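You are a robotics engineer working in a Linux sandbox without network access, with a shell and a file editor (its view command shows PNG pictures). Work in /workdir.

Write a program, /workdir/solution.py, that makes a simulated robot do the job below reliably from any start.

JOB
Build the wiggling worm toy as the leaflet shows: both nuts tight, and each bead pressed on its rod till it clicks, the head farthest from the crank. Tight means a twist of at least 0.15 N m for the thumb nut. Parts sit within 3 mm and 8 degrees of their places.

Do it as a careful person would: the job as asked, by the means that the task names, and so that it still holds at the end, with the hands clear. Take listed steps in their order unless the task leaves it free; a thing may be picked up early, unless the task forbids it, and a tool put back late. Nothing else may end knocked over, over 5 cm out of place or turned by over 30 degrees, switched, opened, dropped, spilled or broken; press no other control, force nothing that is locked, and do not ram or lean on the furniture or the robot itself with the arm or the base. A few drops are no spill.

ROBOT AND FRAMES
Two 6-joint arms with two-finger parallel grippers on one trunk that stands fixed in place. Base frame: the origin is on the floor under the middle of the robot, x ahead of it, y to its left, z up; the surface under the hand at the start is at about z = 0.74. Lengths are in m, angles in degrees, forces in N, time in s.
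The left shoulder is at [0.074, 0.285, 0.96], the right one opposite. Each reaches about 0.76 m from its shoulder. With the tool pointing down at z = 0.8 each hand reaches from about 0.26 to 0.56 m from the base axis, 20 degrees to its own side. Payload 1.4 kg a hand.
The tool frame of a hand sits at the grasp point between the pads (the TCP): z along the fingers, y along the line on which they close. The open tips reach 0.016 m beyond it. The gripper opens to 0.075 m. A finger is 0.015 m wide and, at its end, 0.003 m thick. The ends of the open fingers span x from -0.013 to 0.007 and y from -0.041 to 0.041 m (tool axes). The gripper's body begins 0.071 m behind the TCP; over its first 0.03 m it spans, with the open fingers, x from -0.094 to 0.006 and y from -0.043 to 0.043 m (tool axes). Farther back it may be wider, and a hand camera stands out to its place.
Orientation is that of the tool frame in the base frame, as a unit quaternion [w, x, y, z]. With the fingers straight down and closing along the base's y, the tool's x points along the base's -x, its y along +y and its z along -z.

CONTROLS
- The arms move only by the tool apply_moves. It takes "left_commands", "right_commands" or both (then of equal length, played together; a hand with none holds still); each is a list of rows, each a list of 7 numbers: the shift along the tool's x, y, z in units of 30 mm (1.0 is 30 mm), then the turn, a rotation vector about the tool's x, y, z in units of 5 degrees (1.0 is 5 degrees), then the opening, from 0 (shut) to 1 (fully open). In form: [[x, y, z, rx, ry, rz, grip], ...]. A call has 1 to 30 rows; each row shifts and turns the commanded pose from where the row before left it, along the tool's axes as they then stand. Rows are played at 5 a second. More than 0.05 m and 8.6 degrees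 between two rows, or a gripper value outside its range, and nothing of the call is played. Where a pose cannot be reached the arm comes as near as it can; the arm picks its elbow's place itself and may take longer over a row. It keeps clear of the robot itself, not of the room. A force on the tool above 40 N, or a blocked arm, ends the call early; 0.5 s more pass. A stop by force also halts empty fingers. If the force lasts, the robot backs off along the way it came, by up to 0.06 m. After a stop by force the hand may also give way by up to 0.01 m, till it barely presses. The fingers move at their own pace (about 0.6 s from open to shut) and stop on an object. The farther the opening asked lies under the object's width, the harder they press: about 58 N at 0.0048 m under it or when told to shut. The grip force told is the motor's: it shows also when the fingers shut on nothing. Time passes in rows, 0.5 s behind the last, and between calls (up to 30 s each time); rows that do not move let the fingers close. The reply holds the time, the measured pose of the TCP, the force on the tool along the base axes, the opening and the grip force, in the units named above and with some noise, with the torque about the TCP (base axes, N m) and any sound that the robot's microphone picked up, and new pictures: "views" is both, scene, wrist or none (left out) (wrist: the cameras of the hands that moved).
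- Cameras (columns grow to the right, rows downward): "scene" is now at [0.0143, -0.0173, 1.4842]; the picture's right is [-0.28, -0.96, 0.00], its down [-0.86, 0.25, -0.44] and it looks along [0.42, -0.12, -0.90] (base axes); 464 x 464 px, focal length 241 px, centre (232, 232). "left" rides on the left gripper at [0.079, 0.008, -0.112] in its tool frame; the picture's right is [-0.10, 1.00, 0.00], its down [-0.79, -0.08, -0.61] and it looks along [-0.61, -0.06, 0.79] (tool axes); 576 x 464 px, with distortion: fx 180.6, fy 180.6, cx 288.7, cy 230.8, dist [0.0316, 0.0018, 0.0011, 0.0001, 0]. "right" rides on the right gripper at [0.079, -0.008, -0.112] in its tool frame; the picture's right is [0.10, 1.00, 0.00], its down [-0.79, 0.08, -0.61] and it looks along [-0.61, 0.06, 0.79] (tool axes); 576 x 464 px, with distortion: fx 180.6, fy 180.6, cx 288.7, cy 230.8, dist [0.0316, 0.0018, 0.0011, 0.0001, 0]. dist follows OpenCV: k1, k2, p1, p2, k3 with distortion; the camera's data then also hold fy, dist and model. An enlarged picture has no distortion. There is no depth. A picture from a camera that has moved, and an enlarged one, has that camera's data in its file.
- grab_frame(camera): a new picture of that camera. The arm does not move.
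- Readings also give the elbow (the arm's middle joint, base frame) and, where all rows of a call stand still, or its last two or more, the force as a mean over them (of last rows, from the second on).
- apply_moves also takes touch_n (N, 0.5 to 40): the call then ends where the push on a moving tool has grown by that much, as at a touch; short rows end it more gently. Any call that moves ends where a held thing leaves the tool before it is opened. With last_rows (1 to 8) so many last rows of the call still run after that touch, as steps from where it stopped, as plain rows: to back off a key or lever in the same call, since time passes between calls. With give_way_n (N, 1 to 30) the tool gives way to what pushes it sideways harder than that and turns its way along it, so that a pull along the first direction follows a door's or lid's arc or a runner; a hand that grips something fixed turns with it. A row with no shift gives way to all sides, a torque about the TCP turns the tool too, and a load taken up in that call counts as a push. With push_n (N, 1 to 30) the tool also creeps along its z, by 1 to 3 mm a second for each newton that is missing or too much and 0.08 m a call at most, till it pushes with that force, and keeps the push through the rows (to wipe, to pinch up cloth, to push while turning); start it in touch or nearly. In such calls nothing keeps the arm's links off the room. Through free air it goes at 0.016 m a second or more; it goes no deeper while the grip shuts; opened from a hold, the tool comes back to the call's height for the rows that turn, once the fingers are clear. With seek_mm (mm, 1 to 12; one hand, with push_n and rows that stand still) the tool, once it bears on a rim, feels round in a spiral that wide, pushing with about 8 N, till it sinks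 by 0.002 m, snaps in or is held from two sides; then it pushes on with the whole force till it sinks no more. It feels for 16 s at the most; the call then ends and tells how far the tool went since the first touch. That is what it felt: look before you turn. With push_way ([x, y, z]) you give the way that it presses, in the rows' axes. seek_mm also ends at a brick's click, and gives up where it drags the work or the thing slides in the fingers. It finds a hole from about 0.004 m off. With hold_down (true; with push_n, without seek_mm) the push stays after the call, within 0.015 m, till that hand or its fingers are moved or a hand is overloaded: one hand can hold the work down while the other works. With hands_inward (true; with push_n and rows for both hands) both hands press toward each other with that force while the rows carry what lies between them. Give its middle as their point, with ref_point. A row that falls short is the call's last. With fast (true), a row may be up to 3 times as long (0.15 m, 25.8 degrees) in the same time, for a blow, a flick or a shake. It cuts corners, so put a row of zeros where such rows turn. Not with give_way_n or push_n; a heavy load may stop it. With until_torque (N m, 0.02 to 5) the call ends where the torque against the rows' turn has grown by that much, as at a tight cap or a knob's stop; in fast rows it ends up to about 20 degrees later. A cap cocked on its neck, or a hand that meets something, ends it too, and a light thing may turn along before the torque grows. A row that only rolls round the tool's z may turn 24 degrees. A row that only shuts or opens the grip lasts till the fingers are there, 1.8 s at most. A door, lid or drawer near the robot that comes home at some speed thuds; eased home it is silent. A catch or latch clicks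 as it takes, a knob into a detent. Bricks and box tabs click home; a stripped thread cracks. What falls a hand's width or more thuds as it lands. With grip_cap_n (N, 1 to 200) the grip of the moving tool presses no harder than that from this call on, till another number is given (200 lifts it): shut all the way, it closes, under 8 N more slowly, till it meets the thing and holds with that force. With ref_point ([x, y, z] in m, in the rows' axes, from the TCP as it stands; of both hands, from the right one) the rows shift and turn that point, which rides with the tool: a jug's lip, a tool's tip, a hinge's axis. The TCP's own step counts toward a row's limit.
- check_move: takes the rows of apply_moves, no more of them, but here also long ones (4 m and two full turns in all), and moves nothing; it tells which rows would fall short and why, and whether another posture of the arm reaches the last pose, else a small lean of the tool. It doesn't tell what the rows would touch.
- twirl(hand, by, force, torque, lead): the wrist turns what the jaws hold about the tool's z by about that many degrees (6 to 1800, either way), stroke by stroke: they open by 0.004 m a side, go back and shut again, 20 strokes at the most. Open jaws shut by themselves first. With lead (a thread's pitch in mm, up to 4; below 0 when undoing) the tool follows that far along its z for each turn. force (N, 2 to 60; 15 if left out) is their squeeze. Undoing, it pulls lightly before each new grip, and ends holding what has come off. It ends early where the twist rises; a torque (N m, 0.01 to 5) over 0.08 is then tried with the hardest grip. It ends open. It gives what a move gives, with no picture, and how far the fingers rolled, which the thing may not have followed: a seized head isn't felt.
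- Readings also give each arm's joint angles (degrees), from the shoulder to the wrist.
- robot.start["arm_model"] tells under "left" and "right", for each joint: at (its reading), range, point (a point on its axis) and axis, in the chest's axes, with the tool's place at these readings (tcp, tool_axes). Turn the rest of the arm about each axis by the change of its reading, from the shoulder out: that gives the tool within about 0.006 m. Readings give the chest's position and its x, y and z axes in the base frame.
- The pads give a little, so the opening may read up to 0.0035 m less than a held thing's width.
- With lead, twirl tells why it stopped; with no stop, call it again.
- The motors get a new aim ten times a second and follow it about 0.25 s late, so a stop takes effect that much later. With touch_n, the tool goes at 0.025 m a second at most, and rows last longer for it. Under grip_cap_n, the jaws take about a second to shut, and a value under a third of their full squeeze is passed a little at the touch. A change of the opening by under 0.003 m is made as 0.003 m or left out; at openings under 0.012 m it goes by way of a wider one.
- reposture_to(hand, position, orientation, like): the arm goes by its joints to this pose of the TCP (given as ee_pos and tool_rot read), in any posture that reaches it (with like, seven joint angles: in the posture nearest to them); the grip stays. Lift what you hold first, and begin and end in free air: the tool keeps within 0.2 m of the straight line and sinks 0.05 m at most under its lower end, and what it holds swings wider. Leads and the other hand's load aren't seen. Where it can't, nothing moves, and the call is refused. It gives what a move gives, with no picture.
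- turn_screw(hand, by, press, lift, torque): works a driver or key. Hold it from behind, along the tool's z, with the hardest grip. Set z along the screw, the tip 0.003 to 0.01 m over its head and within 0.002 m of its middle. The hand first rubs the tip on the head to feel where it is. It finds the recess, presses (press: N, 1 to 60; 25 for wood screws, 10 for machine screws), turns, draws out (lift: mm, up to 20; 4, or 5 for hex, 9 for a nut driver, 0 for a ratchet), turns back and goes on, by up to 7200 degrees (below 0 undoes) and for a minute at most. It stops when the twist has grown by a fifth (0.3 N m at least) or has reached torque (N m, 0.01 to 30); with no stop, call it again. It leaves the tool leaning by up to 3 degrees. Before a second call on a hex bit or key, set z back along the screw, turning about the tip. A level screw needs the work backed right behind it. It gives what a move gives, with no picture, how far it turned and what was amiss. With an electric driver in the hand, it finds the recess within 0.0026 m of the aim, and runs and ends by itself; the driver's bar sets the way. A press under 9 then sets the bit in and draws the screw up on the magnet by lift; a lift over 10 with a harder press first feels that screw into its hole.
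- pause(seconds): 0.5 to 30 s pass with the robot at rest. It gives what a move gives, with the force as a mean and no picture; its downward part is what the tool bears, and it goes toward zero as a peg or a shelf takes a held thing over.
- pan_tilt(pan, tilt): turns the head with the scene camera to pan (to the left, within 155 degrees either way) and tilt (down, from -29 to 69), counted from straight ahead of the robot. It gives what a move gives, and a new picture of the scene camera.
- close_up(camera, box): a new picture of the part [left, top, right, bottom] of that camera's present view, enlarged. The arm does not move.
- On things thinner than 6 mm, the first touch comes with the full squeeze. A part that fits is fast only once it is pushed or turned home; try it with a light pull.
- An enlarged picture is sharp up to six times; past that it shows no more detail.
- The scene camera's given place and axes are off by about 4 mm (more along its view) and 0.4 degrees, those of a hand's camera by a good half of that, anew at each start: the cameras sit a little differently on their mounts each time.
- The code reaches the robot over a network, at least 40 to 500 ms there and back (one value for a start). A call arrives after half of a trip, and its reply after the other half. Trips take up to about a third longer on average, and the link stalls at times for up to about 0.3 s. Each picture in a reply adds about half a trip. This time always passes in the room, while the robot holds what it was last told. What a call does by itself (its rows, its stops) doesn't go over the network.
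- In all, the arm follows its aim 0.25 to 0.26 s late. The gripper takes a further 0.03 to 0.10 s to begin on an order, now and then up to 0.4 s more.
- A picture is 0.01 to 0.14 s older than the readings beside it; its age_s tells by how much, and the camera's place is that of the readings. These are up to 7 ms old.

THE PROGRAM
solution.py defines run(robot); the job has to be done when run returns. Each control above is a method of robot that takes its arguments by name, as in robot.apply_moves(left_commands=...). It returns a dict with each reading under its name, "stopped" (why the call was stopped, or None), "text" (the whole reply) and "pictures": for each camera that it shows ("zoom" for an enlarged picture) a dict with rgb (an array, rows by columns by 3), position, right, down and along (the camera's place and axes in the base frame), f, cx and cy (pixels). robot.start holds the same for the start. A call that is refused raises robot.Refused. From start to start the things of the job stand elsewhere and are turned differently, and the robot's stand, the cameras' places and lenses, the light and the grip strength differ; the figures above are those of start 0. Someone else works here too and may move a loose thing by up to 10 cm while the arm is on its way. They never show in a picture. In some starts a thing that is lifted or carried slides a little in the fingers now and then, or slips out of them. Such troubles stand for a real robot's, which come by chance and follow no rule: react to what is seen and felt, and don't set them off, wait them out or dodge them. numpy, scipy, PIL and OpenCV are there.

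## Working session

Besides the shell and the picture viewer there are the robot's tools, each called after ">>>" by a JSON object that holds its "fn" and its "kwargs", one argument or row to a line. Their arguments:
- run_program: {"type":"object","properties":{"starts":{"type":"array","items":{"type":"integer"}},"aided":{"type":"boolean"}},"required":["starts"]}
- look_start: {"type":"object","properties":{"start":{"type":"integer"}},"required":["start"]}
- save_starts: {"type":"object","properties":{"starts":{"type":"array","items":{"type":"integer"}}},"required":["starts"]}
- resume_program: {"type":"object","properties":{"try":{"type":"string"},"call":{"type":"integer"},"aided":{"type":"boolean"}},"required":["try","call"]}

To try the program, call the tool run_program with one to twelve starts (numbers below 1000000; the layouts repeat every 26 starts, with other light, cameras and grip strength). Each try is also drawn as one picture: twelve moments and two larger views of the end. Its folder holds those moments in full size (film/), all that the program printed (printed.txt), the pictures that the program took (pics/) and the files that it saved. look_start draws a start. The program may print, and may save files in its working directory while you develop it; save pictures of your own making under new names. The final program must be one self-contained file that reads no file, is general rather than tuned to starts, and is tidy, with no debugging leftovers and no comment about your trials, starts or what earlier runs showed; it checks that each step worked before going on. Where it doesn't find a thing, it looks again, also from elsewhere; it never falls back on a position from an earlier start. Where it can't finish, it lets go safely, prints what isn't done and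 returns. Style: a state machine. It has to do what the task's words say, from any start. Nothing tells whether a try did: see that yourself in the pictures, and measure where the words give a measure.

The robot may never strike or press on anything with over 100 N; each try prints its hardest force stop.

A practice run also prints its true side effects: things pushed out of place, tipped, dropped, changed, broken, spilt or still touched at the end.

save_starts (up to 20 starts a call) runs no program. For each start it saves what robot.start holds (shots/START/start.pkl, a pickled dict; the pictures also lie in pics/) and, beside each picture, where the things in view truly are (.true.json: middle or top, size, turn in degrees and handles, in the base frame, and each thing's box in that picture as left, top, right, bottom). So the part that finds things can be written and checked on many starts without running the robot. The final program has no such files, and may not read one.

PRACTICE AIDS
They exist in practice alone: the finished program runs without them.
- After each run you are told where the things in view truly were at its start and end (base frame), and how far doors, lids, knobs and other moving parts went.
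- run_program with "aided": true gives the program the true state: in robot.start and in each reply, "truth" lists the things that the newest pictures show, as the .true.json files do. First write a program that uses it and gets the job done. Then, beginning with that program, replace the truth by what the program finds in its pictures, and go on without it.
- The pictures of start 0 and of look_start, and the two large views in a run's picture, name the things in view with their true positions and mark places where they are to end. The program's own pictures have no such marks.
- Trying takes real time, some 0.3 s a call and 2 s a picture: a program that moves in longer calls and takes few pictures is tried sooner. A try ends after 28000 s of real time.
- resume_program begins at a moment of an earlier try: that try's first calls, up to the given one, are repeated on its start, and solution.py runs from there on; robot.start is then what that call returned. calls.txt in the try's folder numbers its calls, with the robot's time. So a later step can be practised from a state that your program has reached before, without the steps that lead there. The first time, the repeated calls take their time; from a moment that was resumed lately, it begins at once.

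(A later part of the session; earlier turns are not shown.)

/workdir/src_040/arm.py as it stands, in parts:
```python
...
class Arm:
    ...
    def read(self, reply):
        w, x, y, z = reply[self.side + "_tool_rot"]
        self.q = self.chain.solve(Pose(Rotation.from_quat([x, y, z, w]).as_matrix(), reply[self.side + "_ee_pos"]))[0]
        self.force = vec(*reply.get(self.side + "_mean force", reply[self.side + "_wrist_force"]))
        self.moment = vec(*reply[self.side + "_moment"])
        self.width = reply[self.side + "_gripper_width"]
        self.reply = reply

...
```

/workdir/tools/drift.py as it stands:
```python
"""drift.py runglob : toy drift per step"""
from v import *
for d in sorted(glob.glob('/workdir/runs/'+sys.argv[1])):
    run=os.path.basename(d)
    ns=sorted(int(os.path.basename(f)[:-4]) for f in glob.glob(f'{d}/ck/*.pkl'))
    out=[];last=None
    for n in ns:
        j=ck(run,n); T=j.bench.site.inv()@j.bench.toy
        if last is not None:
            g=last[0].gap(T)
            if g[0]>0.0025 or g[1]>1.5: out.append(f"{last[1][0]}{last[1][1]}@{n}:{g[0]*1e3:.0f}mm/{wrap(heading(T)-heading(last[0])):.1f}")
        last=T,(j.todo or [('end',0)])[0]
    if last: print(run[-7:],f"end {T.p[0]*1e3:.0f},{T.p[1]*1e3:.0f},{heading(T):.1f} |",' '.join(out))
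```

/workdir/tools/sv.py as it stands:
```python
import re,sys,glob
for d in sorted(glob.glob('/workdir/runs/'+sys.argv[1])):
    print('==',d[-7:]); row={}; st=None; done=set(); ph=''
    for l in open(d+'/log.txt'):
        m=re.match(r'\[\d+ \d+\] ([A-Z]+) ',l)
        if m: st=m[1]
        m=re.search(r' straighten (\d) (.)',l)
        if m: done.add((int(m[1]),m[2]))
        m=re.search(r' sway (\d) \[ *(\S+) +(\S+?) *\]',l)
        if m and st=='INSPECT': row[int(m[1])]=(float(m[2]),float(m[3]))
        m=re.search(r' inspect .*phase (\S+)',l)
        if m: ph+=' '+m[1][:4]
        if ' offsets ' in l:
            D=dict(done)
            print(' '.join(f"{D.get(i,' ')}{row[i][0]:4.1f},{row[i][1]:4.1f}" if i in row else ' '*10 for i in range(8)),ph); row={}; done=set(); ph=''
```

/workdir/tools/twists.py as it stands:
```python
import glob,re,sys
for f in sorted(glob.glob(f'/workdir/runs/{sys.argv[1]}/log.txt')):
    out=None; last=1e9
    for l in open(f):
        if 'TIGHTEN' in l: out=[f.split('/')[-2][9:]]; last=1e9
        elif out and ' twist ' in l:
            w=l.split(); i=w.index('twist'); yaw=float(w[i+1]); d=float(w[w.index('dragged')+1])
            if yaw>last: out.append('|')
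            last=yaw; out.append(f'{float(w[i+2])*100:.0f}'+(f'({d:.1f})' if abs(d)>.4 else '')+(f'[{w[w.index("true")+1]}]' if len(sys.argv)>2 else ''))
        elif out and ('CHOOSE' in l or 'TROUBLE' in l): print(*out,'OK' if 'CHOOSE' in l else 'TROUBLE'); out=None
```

>>> {"fn": "run_program", "kwargs": {
  "starts": [185,189,192,193,194,195,196,197,201,202,203,204]
}}

```text
start 185: the program ran to its end; ended at 1937 s after 1520 calls; force stops 0; side effects: none; picture: runs/040_start185/film.png
truly, at the start (base frame, m): guide bar middle [0.365, -0.113, 0.758], turned -90.0 degrees; grass card middle [0.61, -0.113, 0.773], turned -90.0 degrees; push rod middle [0.42, 0.154, 0.791], turned -90.0 degrees; push rod middle [0.47, 0.154, 0.791], turned -90.0 degrees; push rod middle [0.52, 0.154, 0.791], turned -90.0 degrees; push rod middle [0.57, 0.154, 0.791], turned -90.0 degrees; push rod middle [0.42, 0.106, 0.791], turned -90.0 degrees; push rod middle [0.47, 0.106, 0.791], turned -90.0 degrees; push rod middle [0.52, 0.106, 0.791], turned -90.0 degrees; push rod middle [0.57, 0.106, 0.791], turned -90.0 degrees; thumb nut middle [0.307, -0.144, 0.752], turned 114.0 degrees; thumb nut middle [0.412, -0.302, 0.755], turned -62.0 degrees; head bead middle [0.567, -0.435, 0.762], turned 17.0 degrees; body bead middle [0.35, -0.339, 0.762], turned -157.0 degrees; body bead middle [0.622, -0.413, 0.762], turned -77.0 degrees; body bead middle [0.326, -0.407, 0.762], turned -161.0 degrees
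truly, at the end (base frame, m): guide bar middle [0.504, -0.11, 0.832], turned -90.0 degrees; grass card middle [0.472, -0.11, 0.784], turned -90.0 degrees; push rod middle [0.504, -0.155, 0.855], turned -135.0 degrees; push rod middle [0.504, -0.126, 0.849], turned -115.0 degrees; push rod middle [0.504, -0.095, 0.845], turned -101.0 degrees; push rod middle [0.503, -0.064, 0.848], turned -117.0 degrees; push rod middle [0.503, -0.214, 0.853], turned -135.0 degrees; push rod middle [0.504, -0.185, 0.857], turned -139.0 degrees; push rod middle [0.503, -0.036, 0.853], turned -107.0 degrees; push rod middle [0.503, -0.005, 0.857], turned 71.0 degrees; thumb nut middle [0.503, -0.255, 0.847], turned 38.0 degrees; thumb nut middle [0.503, 0.037, 0.847], turned -53.0 degrees; head bead middle [0.502, -0.005, 0.897], turned -92.0 degrees; body bead middle [0.506, -0.095, 0.885], turned -74.0 degrees; body bead middle [0.503, -0.127, 0.888], turned 22.0 degrees; body bead middle [0.505, -0.156, 0.894], turned -84.0 degrees
The toy is built.

start 189: the program ran to its end; ended at 2077 s after 1442 calls; force stops 0; side effects: none; picture: runs/040_start189/film.png
truly, at the start (base frame, m): guide bar middle [0.315, -0.013, 0.758], turned -90.0 degrees; grass card middle [0.56, -0.013, 0.773], turned -90.0 degrees; push rod middle [0.37, 0.254, 0.791], turned -90.0 degrees; push rod middle [0.42, 0.254, 0.791], turned -90.0 degrees; push rod middle [0.47, 0.254, 0.791], turned -90.0 degrees; push rod middle [0.52, 0.254, 0.791], turned -90.0 degrees; push rod middle [0.37, 0.206, 0.791], turned -90.0 degrees; push rod middle [0.42, 0.206, 0.791], turned -90.0 degrees; push rod middle [0.47, 0.206, 0.791], turned -90.0 degrees; push rod middle [0.52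, 0.206, 0.791], turned -90.0 degrees; thumb nut middle [0.26, -0.038, 0.753], turned 81.0 degrees; thumb nut middle [0.259, 0.01, 0.753], turned 126.0 degrees; head bead middle [0.612, -0.358, 0.754], turned -116.0 degrees; body bead middle [0.36, -0.267, 0.762], turned 64.0 degrees; body bead middle [0.547, -0.316, 0.762], turned -110.0 degrees; body bead middle [0.287, -0.228, 0.762], turned 58.0 degrees
truly, at the end (base frame, m): guide bar middle [0.452, -0.011, 0.832], turned -91.0 degrees; grass card middle [0.42, -0.011, 0.784], turned -91.0 degrees; push rod middle [0.454, 0.094, 0.857], turned -146.0 degrees; push rod middle [0.452, 0.034, 0.848], turned -111.0 degrees; push rod middle [0.453, -0.026, 0.848], turned -118.0 degrees; push rod middle [0.45, -0.117, 0.854], turned -136.0 degrees; push rod middle [0.452, 0.064, 0.854], turned -83.0 degrees; push rod middle [0.452, 0.004, 0.845], turned -94.0 degrees; push rod middle [0.452, -0.056, 0.854], turned -106.0 degrees; push rod middle [0.451, -0.086, 0.857], turned -120.0 degrees; thumb nut middle [0.454, 0.135, 0.847], turned -51.0 degrees; thumb nut middle [0.45, -0.157, 0.847], turned -112.0 degrees; head bead middle [0.455, 0.094, 0.897], turned -91.0 degrees; body bead middle [0.452, 0.003, 0.885], turned 106.0 degrees; body bead middle [0.451, 0.034, 0.888], turned -14.0 degrees; body bead middle [0.448, -0.117, 0.893], turned 41.0 degrees
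The toy is built.

start 192: the program ran to its end; ended at 2144 s after 1531 calls; force stops 0; side effects: none; picture: runs/040_start192/film.png
truly, at the start (base frame, m): guide bar middle [0.34, -0.07, 0.758], turned 79.0 degrees; grass card middle [0.61, -0.113, 0.773], turned -90.0 degrees; push rod middle [0.42, 0.154, 0.791], turned -90.0 degrees; push rod middle [0.47, 0.154, 0.791], turned -90.0 degrees; push rod middle [0.52, 0.154, 0.791], turned -90.0 degrees; push rod middle [0.57, 0.154, 0.791], turned -90.0 degrees; push rod middle [0.42, 0.106, 0.791], turned -90.0 degrees; push rod middle [0.47, 0.106, 0.791], turned -90.0 degrees; push rod middle [0.52, 0.106, 0.791], turned -90.0 degrees; push rod middle [0.57, 0.106, 0.791], turned -90.0 degrees; thumb nut middle [0.423, -0.068, 0.755], turned 90.0 degrees; thumb nut middle [0.423, -0.023, 0.755], turned 86.0 degrees; head bead middle [0.515, -0.413, 0.762], turned -90.0 degrees; body bead middle [0.33, -0.387, 0.762], turned 161.0 degrees; body bead middle [0.598, -0.412, 0.762], turned -143.0 degrees; body bead middle [0.319, -0.3, 0.762], turned -65.0 degrees
truly, at the end (base frame, m): guide bar middle [0.5, -0.106, 0.832], turned 91.0 degrees; grass card middle [0.469, -0.105, 0.784], turned -89.0 degrees; push rod middle [0.501, -0.15, 0.854], turned -125.0 degrees; push rod middle [0.499, -0.03, 0.854], turned -129.0 degrees; push rod middle [0.501, -0.09, 0.845], turned -114.0 degrees; push rod middle [0.501, -0.12, 0.848], turned -122.0 degrees; push rod middle [0.501, -0.211, 0.854], turned -134.0 degrees; push rod middle [0.502, -0.18, 0.857], turned -134.0 degrees; push rod middle [0.499, -0.061, 0.848], turned -104.0 degrees; push rod middle [0.498, 0.0, 0.857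], turned 165.0 degrees; thumb nut middle [0.502, -0.251, 0.847], turned 39.0 degrees; thumb nut middle [0.499, 0.041, 0.847], turned 101.0 degrees; head bead middle [0.496, -0.001, 0.897], turned -88.0 degrees; body bead middle [0.502, -0.09, 0.885], turned -126.0 degrees; body bead middle [0.501, -0.119, 0.888], turned -56.0 degrees; body bead middle [0.501, -0.213, 0.894], turned -39.0 degrees
The toy is built.

start 193: the program ran to its end; ended at 2083 s after 1518 calls; force stops 0; side effects: none; picture: runs/040_start193/film.png
truly, at the start (base frame, m): guide bar middle [0.231, 0.019, 0.758], turned -98.0 degrees; grass card middle [0.51, -0.063, 0.773], turned -90.0 degrees; push rod middle [0.32, 0.204, 0.791], turned -90.0 degrees; push rod middle [0.37, 0.204, 0.791], turned -90.0 degrees; push rod middle [0.42, 0.204, 0.791], turned -90.0 degrees; push rod middle [0.47, 0.204, 0.791], turned -90.0 degrees; push rod middle [0.32, 0.156, 0.791], turned -90.0 degrees; push rod middle [0.37, 0.156, 0.791], turned -90.0 degrees; push rod middle [0.42, 0.156, 0.791], turned -90.0 degrees; push rod middle [0.47, 0.156, 0.791], turned -90.0 degrees; thumb nut middle [0.387, -0.252, 0.755], turned -86.0 degrees; thumb nut middle [0.208, -0.219, 0.752], turned 79.0 degrees; head bead middle [0.415, -0.363, 0.762], turned -90.0 degrees; body bead middle [0.234, -0.357, 0.762], turned 15.0 degrees; body bead middle [0.48, -0.363, 0.762], turned -90.0 degrees; body bead middle [0.336, -0.313, 0.762], turned -148.0 degrees
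truly, at the end (base frame, m): guide bar middle [0.404, -0.059, 0.832], turned -91.0 degrees; grass card middle [0.372, -0.058, 0.784], turned -91.0 degrees; push rod middle [0.405, 0.046, 0.857], turned 179.0 degrees; push rod middle [0.405, 0.016, 0.854], turned -106.0 degrees; push rod middle [0.405, -0.013, 0.848], turned -107.0 degrees; push rod middle [0.404, -0.073, 0.848], turned -106.0 degrees; push rod middle [0.402, -0.163, 0.854], turned -119.0 degrees; push rod middle [0.403, -0.133, 0.857], turned -135.0 degrees; push rod middle [0.405, -0.043, 0.845], turned -105.0 degrees; push rod middle [0.404, -0.103, 0.855], turned -111.0 degrees; thumb nut middle [0.406, 0.088, 0.847], turned -38.0 degrees; thumb nut middle [0.401, -0.204, 0.847], turned -8.0 degrees; head bead middle [0.404, 0.046, 0.897], turned -92.0 degrees; body bead middle [0.404, -0.101, 0.894], turned 160.0 degrees; body bead middle [0.402, -0.073, 0.888], turned -15.0 degrees; body bead middle [0.406, -0.043, 0.885], turned -86.0 degrees
insert: the toy isn't seen where it was
insert: the toy isn't seen where it was
The toy is built.

start 194: the program ran to its end; ended at 2056 s after 1548 calls; force stops 0; side effects: none; picture: runs/040_start194/film.png
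truly, at the start (base frame, m): guide bar middle [0.365, -0.063, 0.758], turned -90.0 degrees; grass card middle [0.61, -0.063, 0.773], turned -90.0 degrees; push rod middle [0.42, 0.204, 0.791], turned -90.0 degrees; push rod middle [0.47, 0.204, 0.791], turned -90.0 degrees; push rod middle [0.52, 0.204, 0.791], turned -90.0 degrees; push rod middle [0.57, 0.204, 0.791], turned -90.0 degrees; push rod middle [0.42, 0.156, 0.791], turned -90.0 degrees; push rod middle [0.47, 0.156, 0.791], turned -90.0 degrees; push rod middle [0.52, 0.156, 0.791], turned -90.0 degrees; push rod middle [0.57, 0.156, 0.791], turned -90.0 degrees; thumb nut middle [0.432, -0.183, 0.755], turned 19.0 degrees; thumb nut middle [0.421, 0.033, 0.755], turned -139.0 degrees; head bead middle [0.569, -0.389, 0.762], turned 145.0 degrees; body bead middle [0.472, -0.353, 0.762], turned -37.0 degrees; body bead middle [0.679, -0.364, 0.762], turned 81.0 degrees; body bead middle [0.331, -0.303, 0.762], turned -13.0 degrees
truly, at the end (base frame, m): guide bar middle [0.494, -0.061, 0.832], turned -93.0 degrees; grass card middle [0.463, -0.058, 0.784], turned -93.0 degrees; push rod middle [0.498, 0.044, 0.857], turned -60.0 degrees; push rod middle [0.497, 0.013, 0.854], turned -84.0 degrees; push rod middle [0.496, -0.016, 0.848], turned -108.0 degrees; push rod middle [0.494, -0.075, 0.848], turned -106.0 degrees; push rod middle [0.488, -0.167, 0.854], turned -121.0 degrees; push rod middle [0.489, -0.135, 0.857], turned -124.0 degrees; push rod middle [0.492, -0.107, 0.854], turned -125.0 degrees; push rod middle [0.494, -0.045, 0.845], turned -107.0 degrees; thumb nut middle [0.487, -0.206, 0.847], turned 17.0 degrees; thumb nut middle [0.502, 0.086, 0.847], turned -145.0 degrees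; head bead middle [0.497, 0.044, 0.897], turned -93.0 degrees; body bead middle [0.497, 0.012, 0.894], turned 19.0 degrees; body bead middle [0.495, -0.075, 0.887], turned 167.0 degrees; body bead middle [0.491, -0.108, 0.893], turned 27.0 degrees
insert: the part doesn't go in
The toy is built.

start 195: the program ran to its end; ended at 1865 s after 1542 calls; force stops 0; side effects: none; picture: runs/040_start195/film.png
truly, at the start (base frame, m): guide bar middle [0.365, 0.087, 0.758], turned -90.0 degrees; grass card middle [0.61, 0.087, 0.773], turned -90.0 degrees; push rod middle [0.42, 0.354, 0.791], turned -90.0 degrees; push rod middle [0.47, 0.354, 0.791], turned -90.0 degrees; push rod middle [0.52, 0.354, 0.791], turned -90.0 degrees; push rod middle [0.57, 0.354, 0.791], turned -90.0 degrees; push rod middle [0.42, 0.306, 0.791], turned -90.0 degrees; push rod middle [0.47, 0.306, 0.791], turned -90.0 degrees; push rod middle [0.52, 0.306, 0.791], turned -90.0 degrees; push rod middle [0.57, 0.306, 0.791], turned -90.0 degrees; thumb nut middle [0.422, 0.142, 0.755], turned -82.0 degrees; thumb nut middle [0.335, -0.176, 0.755], turned -22.0 degrees; head bead middle [0.523, -0.261, 0.753], turned -144.0 degrees; body bead middle [0.413, 0.059, 0.762], turned 121.0 degrees; body bead middle [0.58, -0.213, 0.762], turned -90.0 degrees; body bead middle [0.446, -0.177, 0.762], turned -127.0 degrees
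truly, at the end (base frame, m): guide bar middle [0.503, 0.087, 0.832], turned -91.0 degrees; grass card middle [0.471, 0.088, 0.784], turned -91.0 degrees; push rod middle [0.505, 0.192, 0.857], turned -56.0 degrees; push rod middle [0.503, 0.102, 0.845], turned -125.0 degrees; push rod middle [0.503, 0.043, 0.854], turned -106.0 degrees; push rod middle [0.503, 0.132, 0.848], turned -106.0 degrees; push rod middle [0.504, 0.163, 0.854], turned -106.0 degrees; push rod middle [0.503, 0.072, 0.848], turned -106.0 degrees; push rod middle [0.501, 0.012, 0.857], turned -128.0 degrees; push rod middle [0.5, -0.017, 0.854], turned -115.0 degrees; thumb nut middle [0.506, 0.234, 0.847], turned -69.0 degrees; thumb nut middle [0.499, -0.058, 0.847], turned -24.0 degrees; head bead middle [0.504, 0.192, 0.897], turned -91.0 degrees; body bead middle [0.504, 0.162, 0.894], turned 120.0 degrees; body bead middle [0.502, 0.132, 0.888], turned -35.0 degrees; body bead middle [0.503, 0.043, 0.894], turned -72.0 degrees
The toy is built.

start 196: the program ran to its end; ended at 2180 s after 1269 calls; force stops 0; side effects: none; picture: runs/040_start196/film.png
truly, at the start (base frame, m): guide bar middle [0.26, -0.009, 0.758], turned 88.0 degrees; grass card middle [0.51, -0.113, 0.773], turned -90.0 degrees; push rod middle [0.32, 0.154, 0.791], turned -90.0 degrees; push rod middle [0.37, 0.154, 0.791], turned -90.0 degrees; push rod middle [0.42, 0.154, 0.791], turned -90.0 degrees; push rod middle [0.47, 0.154, 0.791], turned -90.0 degrees; push rod middle [0.32, 0.106, 0.791], turned -90.0 degrees; push rod middle [0.37, 0.106, 0.791], turned -90.0 degrees; push rod middle [0.42, 0.106, 0.791], turned -90.0 degrees; push rod middle [0.47, 0.106, 0.791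], turned -90.0 degrees; thumb nut middle [0.207, -0.235, 0.752], turned 137.0 degrees; thumb nut middle [0.321, -0.297, 0.755], turned -166.0 degrees; head bead middle [0.379, -0.412, 0.762], turned -150.0 degrees; body bead middle [0.389, -0.32, 0.762], turned 60.0 degrees; body bead middle [0.48, -0.413, 0.762], turned -90.0 degrees; body bead middle [0.321, -0.079, 0.762], turned -108.0 degrees
truly, at the end (base frame, m): guide bar middle [0.402, -0.11, 0.832], turned 89.0 degrees; grass card middle [0.37, -0.109, 0.784], turned -91.0 degrees; push rod middle [0.401, -0.155, 0.855], turned -136.0 degrees; push rod middle [0.403, -0.005, 0.857], turned -143.0 degrees; push rod middle [0.403, -0.035, 0.854], turned -106.0 degrees; push rod middle [0.402, -0.096, 0.845], turned -116.0 degrees; push rod middle [0.399, -0.215, 0.854], turned -136.0 degrees; push rod middle [0.399, -0.185, 0.857], turned -120.0 degrees; push rod middle [0.402, -0.125, 0.849], turned -117.0 degrees; push rod middle [0.402, -0.065, 0.848], turned -117.0 degrees; thumb nut middle [0.399, -0.256, 0.847], turned 51.0 degrees; thumb nut middle [0.404, 0.036, 0.847], turned -174.0 degrees; head bead middle [0.402, -0.005, 0.897], turned -91.0 degrees; body bead middle [0.401, -0.156, 0.894], turned -167.0 degrees; body bead middle [0.4, -0.065, 0.887], turned 3.0 degrees; body bead middle [0.403, -0.034, 0.893], turned -108.0 degrees
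The toy is built.

start 197: the program ran to its end; ended at 1998 s after 1531 calls; force stops 0; side effects: none; picture: runs/040_start197/film.png
truly, at the start (base frame, m): guide bar middle [0.265, 0.037, 0.758], turned -90.0 degrees; grass card middle [0.51, 0.037, 0.773], turned -90.0 degrees; push rod middle [0.32, 0.304, 0.791], turned -90.0 degrees; push rod middle [0.37, 0.304, 0.791], turned -90.0 degrees; push rod middle [0.42, 0.304, 0.791], turned -90.0 degrees; push rod middle [0.47, 0.304, 0.791], turned -90.0 degrees; push rod middle [0.32, 0.256, 0.791], turned -90.0 degrees; push rod middle [0.37, 0.256, 0.791], turned -90.0 degrees; push rod middle [0.42, 0.256, 0.791], turned -90.0 degrees; push rod middle [0.47, 0.256, 0.791], turned -90.0 degrees; thumb nut middle [0.321, -0.122, 0.755], turned -49.0 degrees; thumb nut middle [0.331, -0.06, 0.755], turned -43.0 degrees; head bead middle [0.407, -0.286, 0.762], turned 0.0 degrees; body bead middle [0.216, -0.072, 0.762], turned 99.0 degrees; body bead middle [0.527, -0.269, 0.762], turned -2.0 degrees; body bead middle [0.37, -0.237, 0.762], turned 35.0 degrees
truly, at the end (base frame, m): guide bar middle [0.401, 0.036, 0.832], turned -91.0 degrees; grass card middle [0.369, 0.037, 0.784], turned -91.0 degrees; push rod middle [0.402, 0.141, 0.857], turned 85.0 degrees; push rod middle [0.401, 0.082, 0.848], turned -106.0 degrees; push rod middle [0.4, 0.021, 0.848], turned -107.0 degrees; push rod middle [0.398, -0.038, 0.857], turned -119.0 degrees; push rod middle [0.402, 0.112, 0.854], turned -107.0 degrees; push rod middle [0.4, 0.051, 0.845], turned -106.0 degrees; push rod middle [0.4, -0.009, 0.854], turned -106.0 degrees; push rod middle [0.397, -0.069, 0.854],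 turned -137.0 degrees; thumb nut middle [0.397, -0.109, 0.847], turned -84.0 degrees; thumb nut middle [0.403, 0.183, 0.847], turned -8.0 degrees; head bead middle [0.4, 0.141, 0.897], turned -93.0 degrees; body bead middle [0.397, -0.07, 0.894], turned 144.0 degrees; body bead middle [0.4, 0.019, 0.888], turned 87.0 degrees; body bead middle [0.402, 0.112, 0.894], turned 80.0 degrees
take: something is in the fingers' way
The toy is built.

start 201: the program ran to its end; ended at 2021 s after 1601 calls; force stops 0; side effects: none; picture: runs/040_start201/film.png
truly, at the start (base frame, m): guide bar middle [0.365, -0.063, 0.758], turned -90.0 degrees; grass card middle [0.61, -0.063, 0.773], turned -90.0 degrees; push rod middle [0.42, 0.204, 0.791], turned -90.0 degrees; push rod middle [0.47, 0.204, 0.791], turned -90.0 degrees; push rod middle [0.52, 0.204, 0.791], turned -90.0 degrees; push rod middle [0.57, 0.204, 0.791], turned -90.0 degrees; push rod middle [0.42, 0.156, 0.791], turned -90.0 degrees; push rod middle [0.47, 0.156, 0.791], turned -90.0 degrees; push rod middle [0.52, 0.156, 0.791], turned -90.0 degrees; push rod middle [0.57, 0.156, 0.791], turned -90.0 degrees; thumb nut middle [0.423, -0.018, 0.755], turned 90.0 degrees; thumb nut middle [0.307, -0.046, 0.752], turned -13.0 degrees; head bead middle [0.512, -0.409, 0.753], turned -119.0 degrees; body bead middle [0.388, -0.328, 0.762], turned -69.0 degrees; body bead middle [0.609, -0.365, 0.762], turned -113.0 degrees; body bead middle [0.318, -0.136, 0.762], turned -102.0 degrees
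truly, at the end (base frame, m): guide bar middle [0.508, -0.061, 0.832], turned -89.0 degrees; grass card middle [0.476, -0.061, 0.784], turned -90.0 degrees; push rod middle [0.509, -0.106, 0.854], turned -134.0 degrees; push rod middle [0.507, 0.044, 0.857], turned -98.0 degrees; push rod middle [0.507, 0.015, 0.854], turned -104.0 degrees; push rod middle [0.507, -0.016, 0.848], turned -104.0 degrees; push rod middle [0.509, -0.165, 0.854], turned -124.0 degrees; push rod middle [0.508, -0.135, 0.857], turned -118.0 degrees; push rod middle [0.507, -0.075, 0.848], turned -111.0 degrees; push rod middle [0.508, -0.046, 0.845], turned -108.0 degrees; thumb nut middle [0.506, 0.086, 0.847], turned 96.0 degrees; thumb nut middle [0.509, -0.206, 0.847], turned 53.0 degrees; head bead middle [0.507, 0.044, 0.897], turned -93.0 degrees; body bead middle [0.509, -0.106, 0.894], turned -11.0 degrees; body bead middle [0.505, -0.075, 0.888], turned -13.0 degrees; body bead middle [0.51, -0.164, 0.894], turned -107.0 degrees
take: something is in the fingers' way
The toy is built.

start 202: the program ran to its end; ended at 2105 s after 1461 calls; force stops 0; side effects: none; picture: runs/040_start202/film.png
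truly, at the start (base frame, m): guide bar middle [0.265, 0.037, 0.758], turned -90.0 degrees; grass card middle [0.51, 0.037, 0.773], turned -90.0 degrees; push rod middle [0.32, 0.304, 0.791], turned -90.0 degrees; push rod middle [0.37, 0.304, 0.791], turned -90.0 degrees; push rod middle [0.42, 0.304, 0.791], turned -90.0 degrees; push rod middle [0.47, 0.304, 0.791], turned -90.0 degrees; push rod middle [0.32, 0.256, 0.791], turned -90.0 degrees; push rod middle [0.37, 0.256, 0.791], turned -90.0 degrees; push rod middle [0.42, 0.256, 0.791], turned -90.0 degrees; push rod middle [0.47, 0.256, 0.791], turned -90.0 degrees; thumb nut middle [0.217, 0.034, 0.755], turned -137.0 degrees; thumb nut middle [0.201, -0.022, 0.746], turned -69.0 degrees; head bead middle [0.547, -0.282, 0.762], turned 136.0 degrees; body bead middle [0.325, -0.014, 0.762], turned 167.0 degrees; body bead middle [0.48, -0.263, 0.762], turned -90.0 degrees; body bead middle [0.406, -0.18, 0.762], turned -70.0 degrees
truly, at the end (base frame, m): guide bar middle [0.401, 0.038, 0.832], turned -91.0 degrees; grass card middle [0.369, 0.038, 0.784], turned -91.0 degrees; push rod middle [0.401, 0.143, 0.857], turned -37.0 degrees; push rod middle [0.401, 0.082, 0.848], turned -119.0 degrees; push rod middle [0.401, -0.007, 0.854], turned -102.0 degrees; push rod middle [0.4, -0.067, 0.854], turned -136.0 degrees; push rod middle [0.402, 0.112, 0.854], turned -84.0 degrees; push rod middle [0.401, 0.053, 0.845], turned -92.0 degrees; push rod middle [0.402, 0.023, 0.848], turned -106.0 degrees; push rod middle [0.4, -0.037, 0.857], turned -132.0 degrees; thumb nut middle [0.402, 0.184, 0.847], turned -172.0 degrees; thumb nut middle [0.4, -0.108, 0.847], turned -128.0 degrees; head bead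 middle [0.4, 0.143, 0.897], turned -94.0 degrees; body bead middle [0.402, 0.111, 0.894], turned 160.0 degrees; body bead middle [0.403, 0.024, 0.888], turned -16.0 degrees; body bead middle [0.4, -0.068, 0.894], turned -116.0 degrees
The toy is built.

start 203: the program ran to its end; ended at 2257 s after 1684 calls; force stops 0; side effects: none; picture: runs/040_start203/film.png
truly, at the start (base frame, m): guide bar middle [0.365, -0.063, 0.758], turned -90.0 degrees; grass card middle [0.61, -0.063, 0.773], turned -90.0 degrees; push rod middle [0.42, 0.204, 0.791], turned -90.0 degrees; push rod middle [0.47, 0.204, 0.791], turned -90.0 degrees; push rod middle [0.52, 0.204, 0.791], turned -90.0 degrees; push rod middle [0.57, 0.204, 0.791], turned -90.0 degrees; push rod middle [0.42, 0.156, 0.791], turned -90.0 degrees; push rod middle [0.47, 0.156, 0.791], turned -90.0 degrees; push rod middle [0.52, 0.156, 0.791], turned -90.0 degrees; push rod middle [0.57, 0.156, 0.791], turned -90.0 degrees; thumb nut middle [0.309, -0.089, 0.753], turned -167.0 degrees; thumb nut middle [0.639, -0.336, 0.755], turned -122.0 degrees; head bead middle [0.628, -0.384, 0.762], turned 65.0 degrees; body bead middle [0.418, -0.205, 0.762], turned -166.0 degrees; body bead middle [0.58, -0.363, 0.762], turned -90.0 degrees; body bead middle [0.338, -0.352, 0.762], turned -105.0 degrees
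truly, at the end (base frame, m): guide bar middle [0.503, -0.061, 0.832], turned -91.0 degrees; grass card middle [0.471, -0.06, 0.784], turned -91.0 degrees; push rod middle [0.504, 0.044, 0.857], turned 25.0 degrees; push rod middle [0.504, 0.015, 0.854], turned -107.0 degrees; push rod middle [0.503, -0.016, 0.848], turned -106.0 degrees; push rod middle [0.504, -0.045, 0.845], turned -111.0 degrees; push rod middle [0.501, -0.167, 0.854], turned -130.0 degrees; push rod middle [0.501, -0.135, 0.857], turned -120.0 degrees; push rod middle [0.503, -0.106, 0.854], turned -135.0 degrees; push rod middle [0.503, -0.076, 0.848], turned -100.0 degrees; thumb nut middle [0.501, -0.206, 0.847], turned 111.0 degrees; thumb nut middle [0.505, 0.086, 0.847], turned -100.0 degrees; head bead middle [0.504, 0.044, 0.897], turned -90.0 degrees; body bead middle [0.504, 0.016, 0.894], turned -135.0 degrees; body bead middle [0.503, -0.016, 0.888], turned -16.0 degrees; body bead middle [0.504, -0.107, 0.894], turned -61.0 degrees
The toy is built.

start 204: the program ran to its end; ended at 1895 s after 1483 calls; force stops 0; side effects: none; picture: runs/040_start204/film.png
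truly, at the start (base frame, m): guide bar middle [0.34, 0.042, 0.758], turned -84.0 degrees; grass card middle [0.61, -0.063, 0.773], turned -90.0 degrees; push rod middle [0.42, 0.204, 0.791], turned -90.0 degrees; push rod middle [0.47, 0.204, 0.791], turned -90.0 degrees; push rod middle [0.52, 0.204, 0.791], turned -90.0 degrees; push rod middle [0.57, 0.204, 0.791], turned -90.0 degrees; push rod middle [0.42, 0.156, 0.791], turned -90.0 degrees; push rod middle [0.47, 0.156, 0.791], turned -90.0 degrees; push rod middle [0.52, 0.156, 0.791], turned -90.0 degrees; push rod middle [0.57, 0.156, 0.791], turned -90.0 degrees; thumb nut middle [0.349, -0.179, 0.755], turned 159.0 degrees; thumb nut middle [0.431, -0.165, 0.755], turned -93.0 degrees; head bead middle [0.515, -0.363, 0.762], turned -90.0 degrees; body bead middle [0.434, -0.06, 0.762], turned 108.0 degrees; body bead middle [0.58, -0.363, 0.762], turned -90.0 degrees; body bead middle [0.429, -0.248, 0.762], turned -125.0 degrees
truly, at the end (base frame, m): guide bar middle [0.499, -0.056, 0.832], turned -90.0 degrees; grass card middle [0.468, -0.056, 0.784], turned -90.0 degrees; push rod middle [0.499, 0.049, 0.857], turned -178.0 degrees; push rod middle [0.499, 0.018, 0.854], turned -105.0 degrees; push rod middle [0.499, -0.011, 0.848], turned -105.0 degrees; push rod middle [0.499, -0.041, 0.845], turned -106.0 degrees; push rod middle [0.498, -0.162, 0.854], turned -109.0 degrees; push rod middle [0.499, -0.131, 0.857], turned -126.0 degrees; push rod middle [0.498, -0.102, 0.854], turned -128.0 degrees; push rod middle [0.5, -0.071, 0.848], turned -113.0 degrees; thumb nut middle [0.5, 0.09, 0.847], turned -172.0 degrees; thumb nut middle [0.499, -0.202, 0.847], turned -125.0 degrees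; head bead middle [0.498, 0.049, 0.897], turned -88.0 degrees; body bead middle [0.497, -0.163, 0.894], turned 151.0 degrees; body bead middle [0.501, -0.071, 0.887], turned 7.0 degrees; body bead middle [0.499, 0.017, 0.894], turned -95.0 degrees
The toy is built.
```

```bash
cd /workdir; ls runs/040_start193 | head; python3 tools/sv.py '040_*' | awk '/==/{if(n)print n, last; printf "%s ", $2; n=0; next}{n++; last=$0}END{print n,last}'; python3 tools/s4.py '040_*'; cd tools; python3 drift.py '040_*' | cut -c1-150
```

```text
calls.txt
ck
dbg
film
film.png
log.txt
pics
printed.txt
solution.py
tart185 4  -1.5,-0.4 r 0.6,-1.4 r-0.5, 1.8   2.2,-0.2  -0.7,-2.0 r 1.5,-1.3 r 1.9,-0.4   0.1, 1.2  7.49
tart189 3   1.9, 0.5  -1.6, 0.7  -0.8, 0.6 r-0.3,-0.2   0.8, 2.3 r 1.2, 0.8  -0.8, 0.4  -2.4,-0.4  3.59
tart192 6  -2.5, 0.4   0.0, 1.0  -0.2,-0.3   1.9, 0.4   0.3, 2.0 r 0.3, 0.3   1.9, 0.2  -0.1,-2.0  -0.4
tart193 5  -1.9,-0.9  -1.4,-0.3 l 0.3, 1.6   1.9,-0.1  -1.4,-0.1   0.7, 1.9   0.8,-0.7   1.3, 1.4  7.54
tart194 3 l-1.4, 0.5 l 0.1,-1.9 l 0.1,-0.1  -1.0, 1.2   2.0, 1.0 l-0.7,-1.5 l-1.2, 1.0   0.2,-2.4  0.0
tart195 2 l-0.4, 0.2 l-0.5, 0.6 l-0.9, 0.2 l-1.3, 0.4 l-0.8, 0.1 l 0.9, 0.8 l-1.3, 0.6 l-1.0, 2.4  3.29
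tart196 3  -1.8,-0.1 r 0.0, 1.1  -2.2,-0.3   0.0,-0.7   0.7, 1.1 r 0.7,-0.7  -1.2,-0.2 r 0.9,-0.2  6.29
tart197 5  -1.8, 0.6 l-0.1, 1.4   0.2, 0.7  -1.4, 0.6 l 0.1,-1.7   1.0, 0.4  -1.2, 1.0  -0.8,-1.2  0.47
tart201 4  -0.1,-0.0 l 0.3, 0.7  -2.2,-0.3   2.4,-0.1  -2.4, 0.6   1.1,-0.1  -0.1, 0.4   0.8, 1.9  -2.9
tart202 5  -1.3, 1.0   0.4,-1.6   0.3,-1.8  -1.3, 0.7 r 1.7, 1.3 r 0.1, 1.1  -1.2, 0.1 r 0.6,-0.8  4.91
tart203 7  -0.4, 1.1 l 0.0, 2.5 l-0.5, 0.6   1.9, 1.1   1.0,-1.6   1.9,-0.7  -1.9, 0.9   1.1,-1.8  -0.7
tart204 6  -1.0, 0.2   0.1,-1.2  -0.2, 0.5  -0.7, 0.1   1.9, 0.1  -1.5,-1.8   1.8,-0.2 r-1.2,-2.1  -2.6
164 no grip 5
0 14 mean s0 [ 1.44 -0.01] mean s1 [-0.06  0.46] sd [1.69 0.44] gain [0.02 0.14] bad 0.14
1 30 mean s0 [-0.1  -0.94] mean s1 [ 1.02 -0.52] sd [2.2  1.79] gain [-0.04 -0.15] bad 0.5
2 21 mean s0 [ 0.73 -0.29] mean s1 [ 1.26 -0.01] sd [1.82 1.23] gain [-0.16 -0.13] bad 0.43
3 8 mean s0 [2.55 0.39] mean s1 [0.06 0.51] sd [1.51 0.52] gain [-0.05  0.45] bad 0.0
4 19 mean s0 [ 0.23 -0.16] mean s1 [ 0.36 -0.14] sd [1.63 1.05] gain [-0.02 -0.43] bad 0.16
5 29 mean s0 [-0.1  -0.08] mean s1 [-0.02 -0.48] sd [2.34 1.33] gain [-0.29 -0.13] bad 0.48
6 16 mean s0 [2.29 0.17] mean s1 [0.72 0.21] sd [1.86 0.47] gain [-0.03 -0.07] bad 0.19
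7 22 mean s0 [ 0.04 -0.68] mean s1 [0.2  0.02] sd [1.87 1.51] gain [-0.16 -0.35] bad 0.18
tart185 end -7,3,-0.0 | nut0@286:6mm/1.2 nut1@458:3mm/-1.2
tart189 end -8,2,-0.8 | nut0@362:4mm/1.0 nut1@532:5mm/-1.9
tart192 end -10,7,0.7 | nut0@289:10mm/2.0 nut1@465:4mm/-1.6
tart193 end -6,4,-1.1 | nut0@377:7mm/0.9 nut1@553:5mm/-1.8
tart194 end -16,2,-2.9 | nut0@274:6mm/1.5 nut1@449:11mm/-4.1
tart195 end -7,0,-1.2 | nut0@367:7mm/-0.7
tart196 end -8,2,-1.2 | nut0@278:6mm/1.1 nut1@452:6mm/-2.2
tart197 end -9,-1,-1.4 | nut0@287:4mm/1.1 nut1@464:7mm/-2.5
tart201 end -2,2,0.4 | nut0@270:4mm/0.7
tart202 end -8,0,-0.5 | nut0@266:5mm/1.6 nut1@445:6mm/-2.0
tart203 end -7,2,-1.0 | nut0@271:4mm/0.7 nut1@451:5mm/-1.7
tart204 end -11,7,-0.2 | nut0@366:11mm/2.2 nut1@535:6mm/-2.2
```

```bash
cd /workdir; grep -n "TROUBLE" runs/040_*/log.txt | cut -c1-150; python3 tools/twists.py '040_*' | cut -c1-170 | head -40
```

```text
runs/040_start193/log.txt:102:[135 183] TROUBLE Hindered("the toy isn't seen where it was")
runs/040_start193/log.txt:155:[192 255] TROUBLE Hindered("the toy isn't seen where it was")
runs/040_start194/log.txt:936:[1120 1523] TROUBLE Hindered("the part doesn't go in")
runs/040_start197/log.txt:758:[940 1308] TROUBLE Hindered("something is in the fingers' way")
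runs/040_start201/log.txt:988:[1188 1513] TROUBLE Hindered("something is in the fingers' way")
185 5 5 8 5 10 5 4 17 30 17 26 30 23 18 27 36 OK
185 3 3 -0 5 8 5 8 16 19 25 28 35 OK
189 4 4 6 6 6 7 5 5 8 7 8 6 6 9 6 5 5 6 6 | 7 7 9 7 2 0 1 3 4 5 4 4 7 7 3 4 7 7 | 3 4 9 4 21 23 28 35 OK
189 5 4 10 7 4 9 7 6 10 15 22 32 32 OK
192 6 7 8 6 6 3 12 16 10 20 30 34 OK
192 7 9 7 0 8 9 8 5 9 26 24 31 31 OK
193 5 6 4 5 6 7 9 7 7 10 28 28 38 OK
193 -1 4 4 7 5 8 5 5 13 18 20 27 37 OK
194 6 8 6 7 4 9 8 8 9 28 31 33 OK
194 -3 5 8 7 6 8 10 17 24 29 31 36 OK
195 2 9 10 5 6 6 10 5 9 1 8 8 11 8 6 6 4 4 10 | 6 5 8 7 6 4 9 8 11 5 7 7 7 3 2 8 9 17 | 22 16 29(0.7) 32(1.8) OK
195 -0 6 2 7 5 7 6 13 18 19 24 29 36 OK
196 3 7 1 7 4 4 5 17 17 20 23 27 36 OK
196 4 5 5 3 2 5 10 16 24 27 30 36 OK
197 6 1 5 0 6 12 8 15 16 20 27 34 37 OK
197 11 3 5 7 2 4 8 15 15 15 25 27 33 36 OK
201 4 4 7 7 5 6 9 20 18 26 27 34 36 OK
201 5 3 7 10 2 13 6 11 15 19 23 29 35 OK
202 4 6 6 2 4 4 6 2 8 22 30 32 OK
202 4 4 9 5 6 7 6 6 4 12 23 26 25 35 25 21 29 OK
203 4 7 7 5 5 4 8 4 6 18 20 16 25 28 39 OK
203 6 5 1 5 3 10 15 11 18 22 22 31 38 OK
204 7 5 6 5 2 6 5 8 5 7 6 9 8 8 8 -1 8 9 6 | 5 7 9 9 7 7 6 6 9 9 4 7 7 11 6 7 6 5 | 5 8 22 23 24 26 30 34 OK
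204 8 10 4 6 3 3 12 16 18 29 33 OK
```

```bash
cd /workdir; cat > tools/s5.py <<'EOF'
import sys,io,contextlib,numpy as np
out=[]
for g,(P,G) in (('039_*',(0,0)),('040_*',(.15,.2))):
    sys.argv=['',g]; ns={}
    with contextlib.redirect_stdout(io.StringIO()): exec(open('/workdir/tools/s4.py').read(),ns)
    acc={}
    for r in sorted(ns['rows'],key=lambda r:r['t']):
        k=r['run'],r['i']; acc[k]=.6*acc.get(k,0)+np.array(r['s0'])
        cam=6*np.sin(np.radians(60*r['i']))
        if r['led']: out.append((cam,*(np.array([P*cam,0])-G*acc[k]),*r['s0'],*r['s1']))
A=np.array(out); side=abs(A[:,0])>1
S=A[side].copy(); S[:,[1,3,5]]*=np.sign(S[:,:1])
for lo,hi in ((-9,-.01),(-.01,.01),(.01,.4),(.4,.8),(.8,1.2),(1.2,9)):
    m=(S[:,1]>lo)&(S[:,1]<=hi)
    if m.any(): print(lo,hi,m.sum(),'s0x %.2f s1x %.2f sd %.2f |y| %.2f bad %.2f'%(S[m,3].mean(),S[m,5].mean(),S[m,5].std(),abs(S[m,6]).mean(),np.mean(np.hypot(S[m,5],S[m,6])>2.64)))
for name,M in (('side',S),('plain',A[~side])):
    for c in (0,1):
        X=np.c_[np.ones(len(M)),M[:,1+c],M[:,3+c]]; b=np.linalg.lstsq(X,M[:,5+c],rcond=None)[0]
        print(name,'xy'[c],'const,beyond,s0',b.round(2),'res',(M[:,5+c]-X@b).std().round(2))
EOF
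python3 tools/s5.py; tools/l1 040_start193 118 200 "" 170 | head -70
```

```text
-9 -0.01 8 s0x 3.50 s1x -0.55 sd 1.27 |y| 1.34 bad 0.12
-0.01 0.01 118 s0x -0.90 s1x -1.00 sd 1.70 |y| 0.88 bad 0.29
0.01 0.4 22 s0x 3.25 s1x -0.48 sd 1.74 |y| 1.00 bad 0.18
0.4 0.8 27 s0x 2.66 s1x 0.50 sd 1.95 |y| 1.27 bad 0.33
0.8 1.2 15 s0x -1.32 s1x -0.13 sd 1.75 |y| 1.16 bad 0.20
1.2 9 48 s0x -2.98 s1x 1.23 sd 2.30 |y| 1.37 bad 0.58
side x const,beyond,s0 [-0.92  1.74  0.2 ] res 1.8
side y const,beyond,s0 [-0.05  1.12  0.02] res 1.3
plain x const,beyond,s0 [0.18 1.38 0.26] res 1.62
plain y const,beyond,s0 [ 0.45 -0.68 -0.03] res 0.41
121 TAKE ; 128 gripped 24.2 [1.09 0.37 0.16] 56.7; 131 INSERT ; 135 RECOVER ; 135 INSERT ; 192 RECOVER ; 192 SET_DOWN ; 199 down [3.02 -2.52 0.85]; 
```

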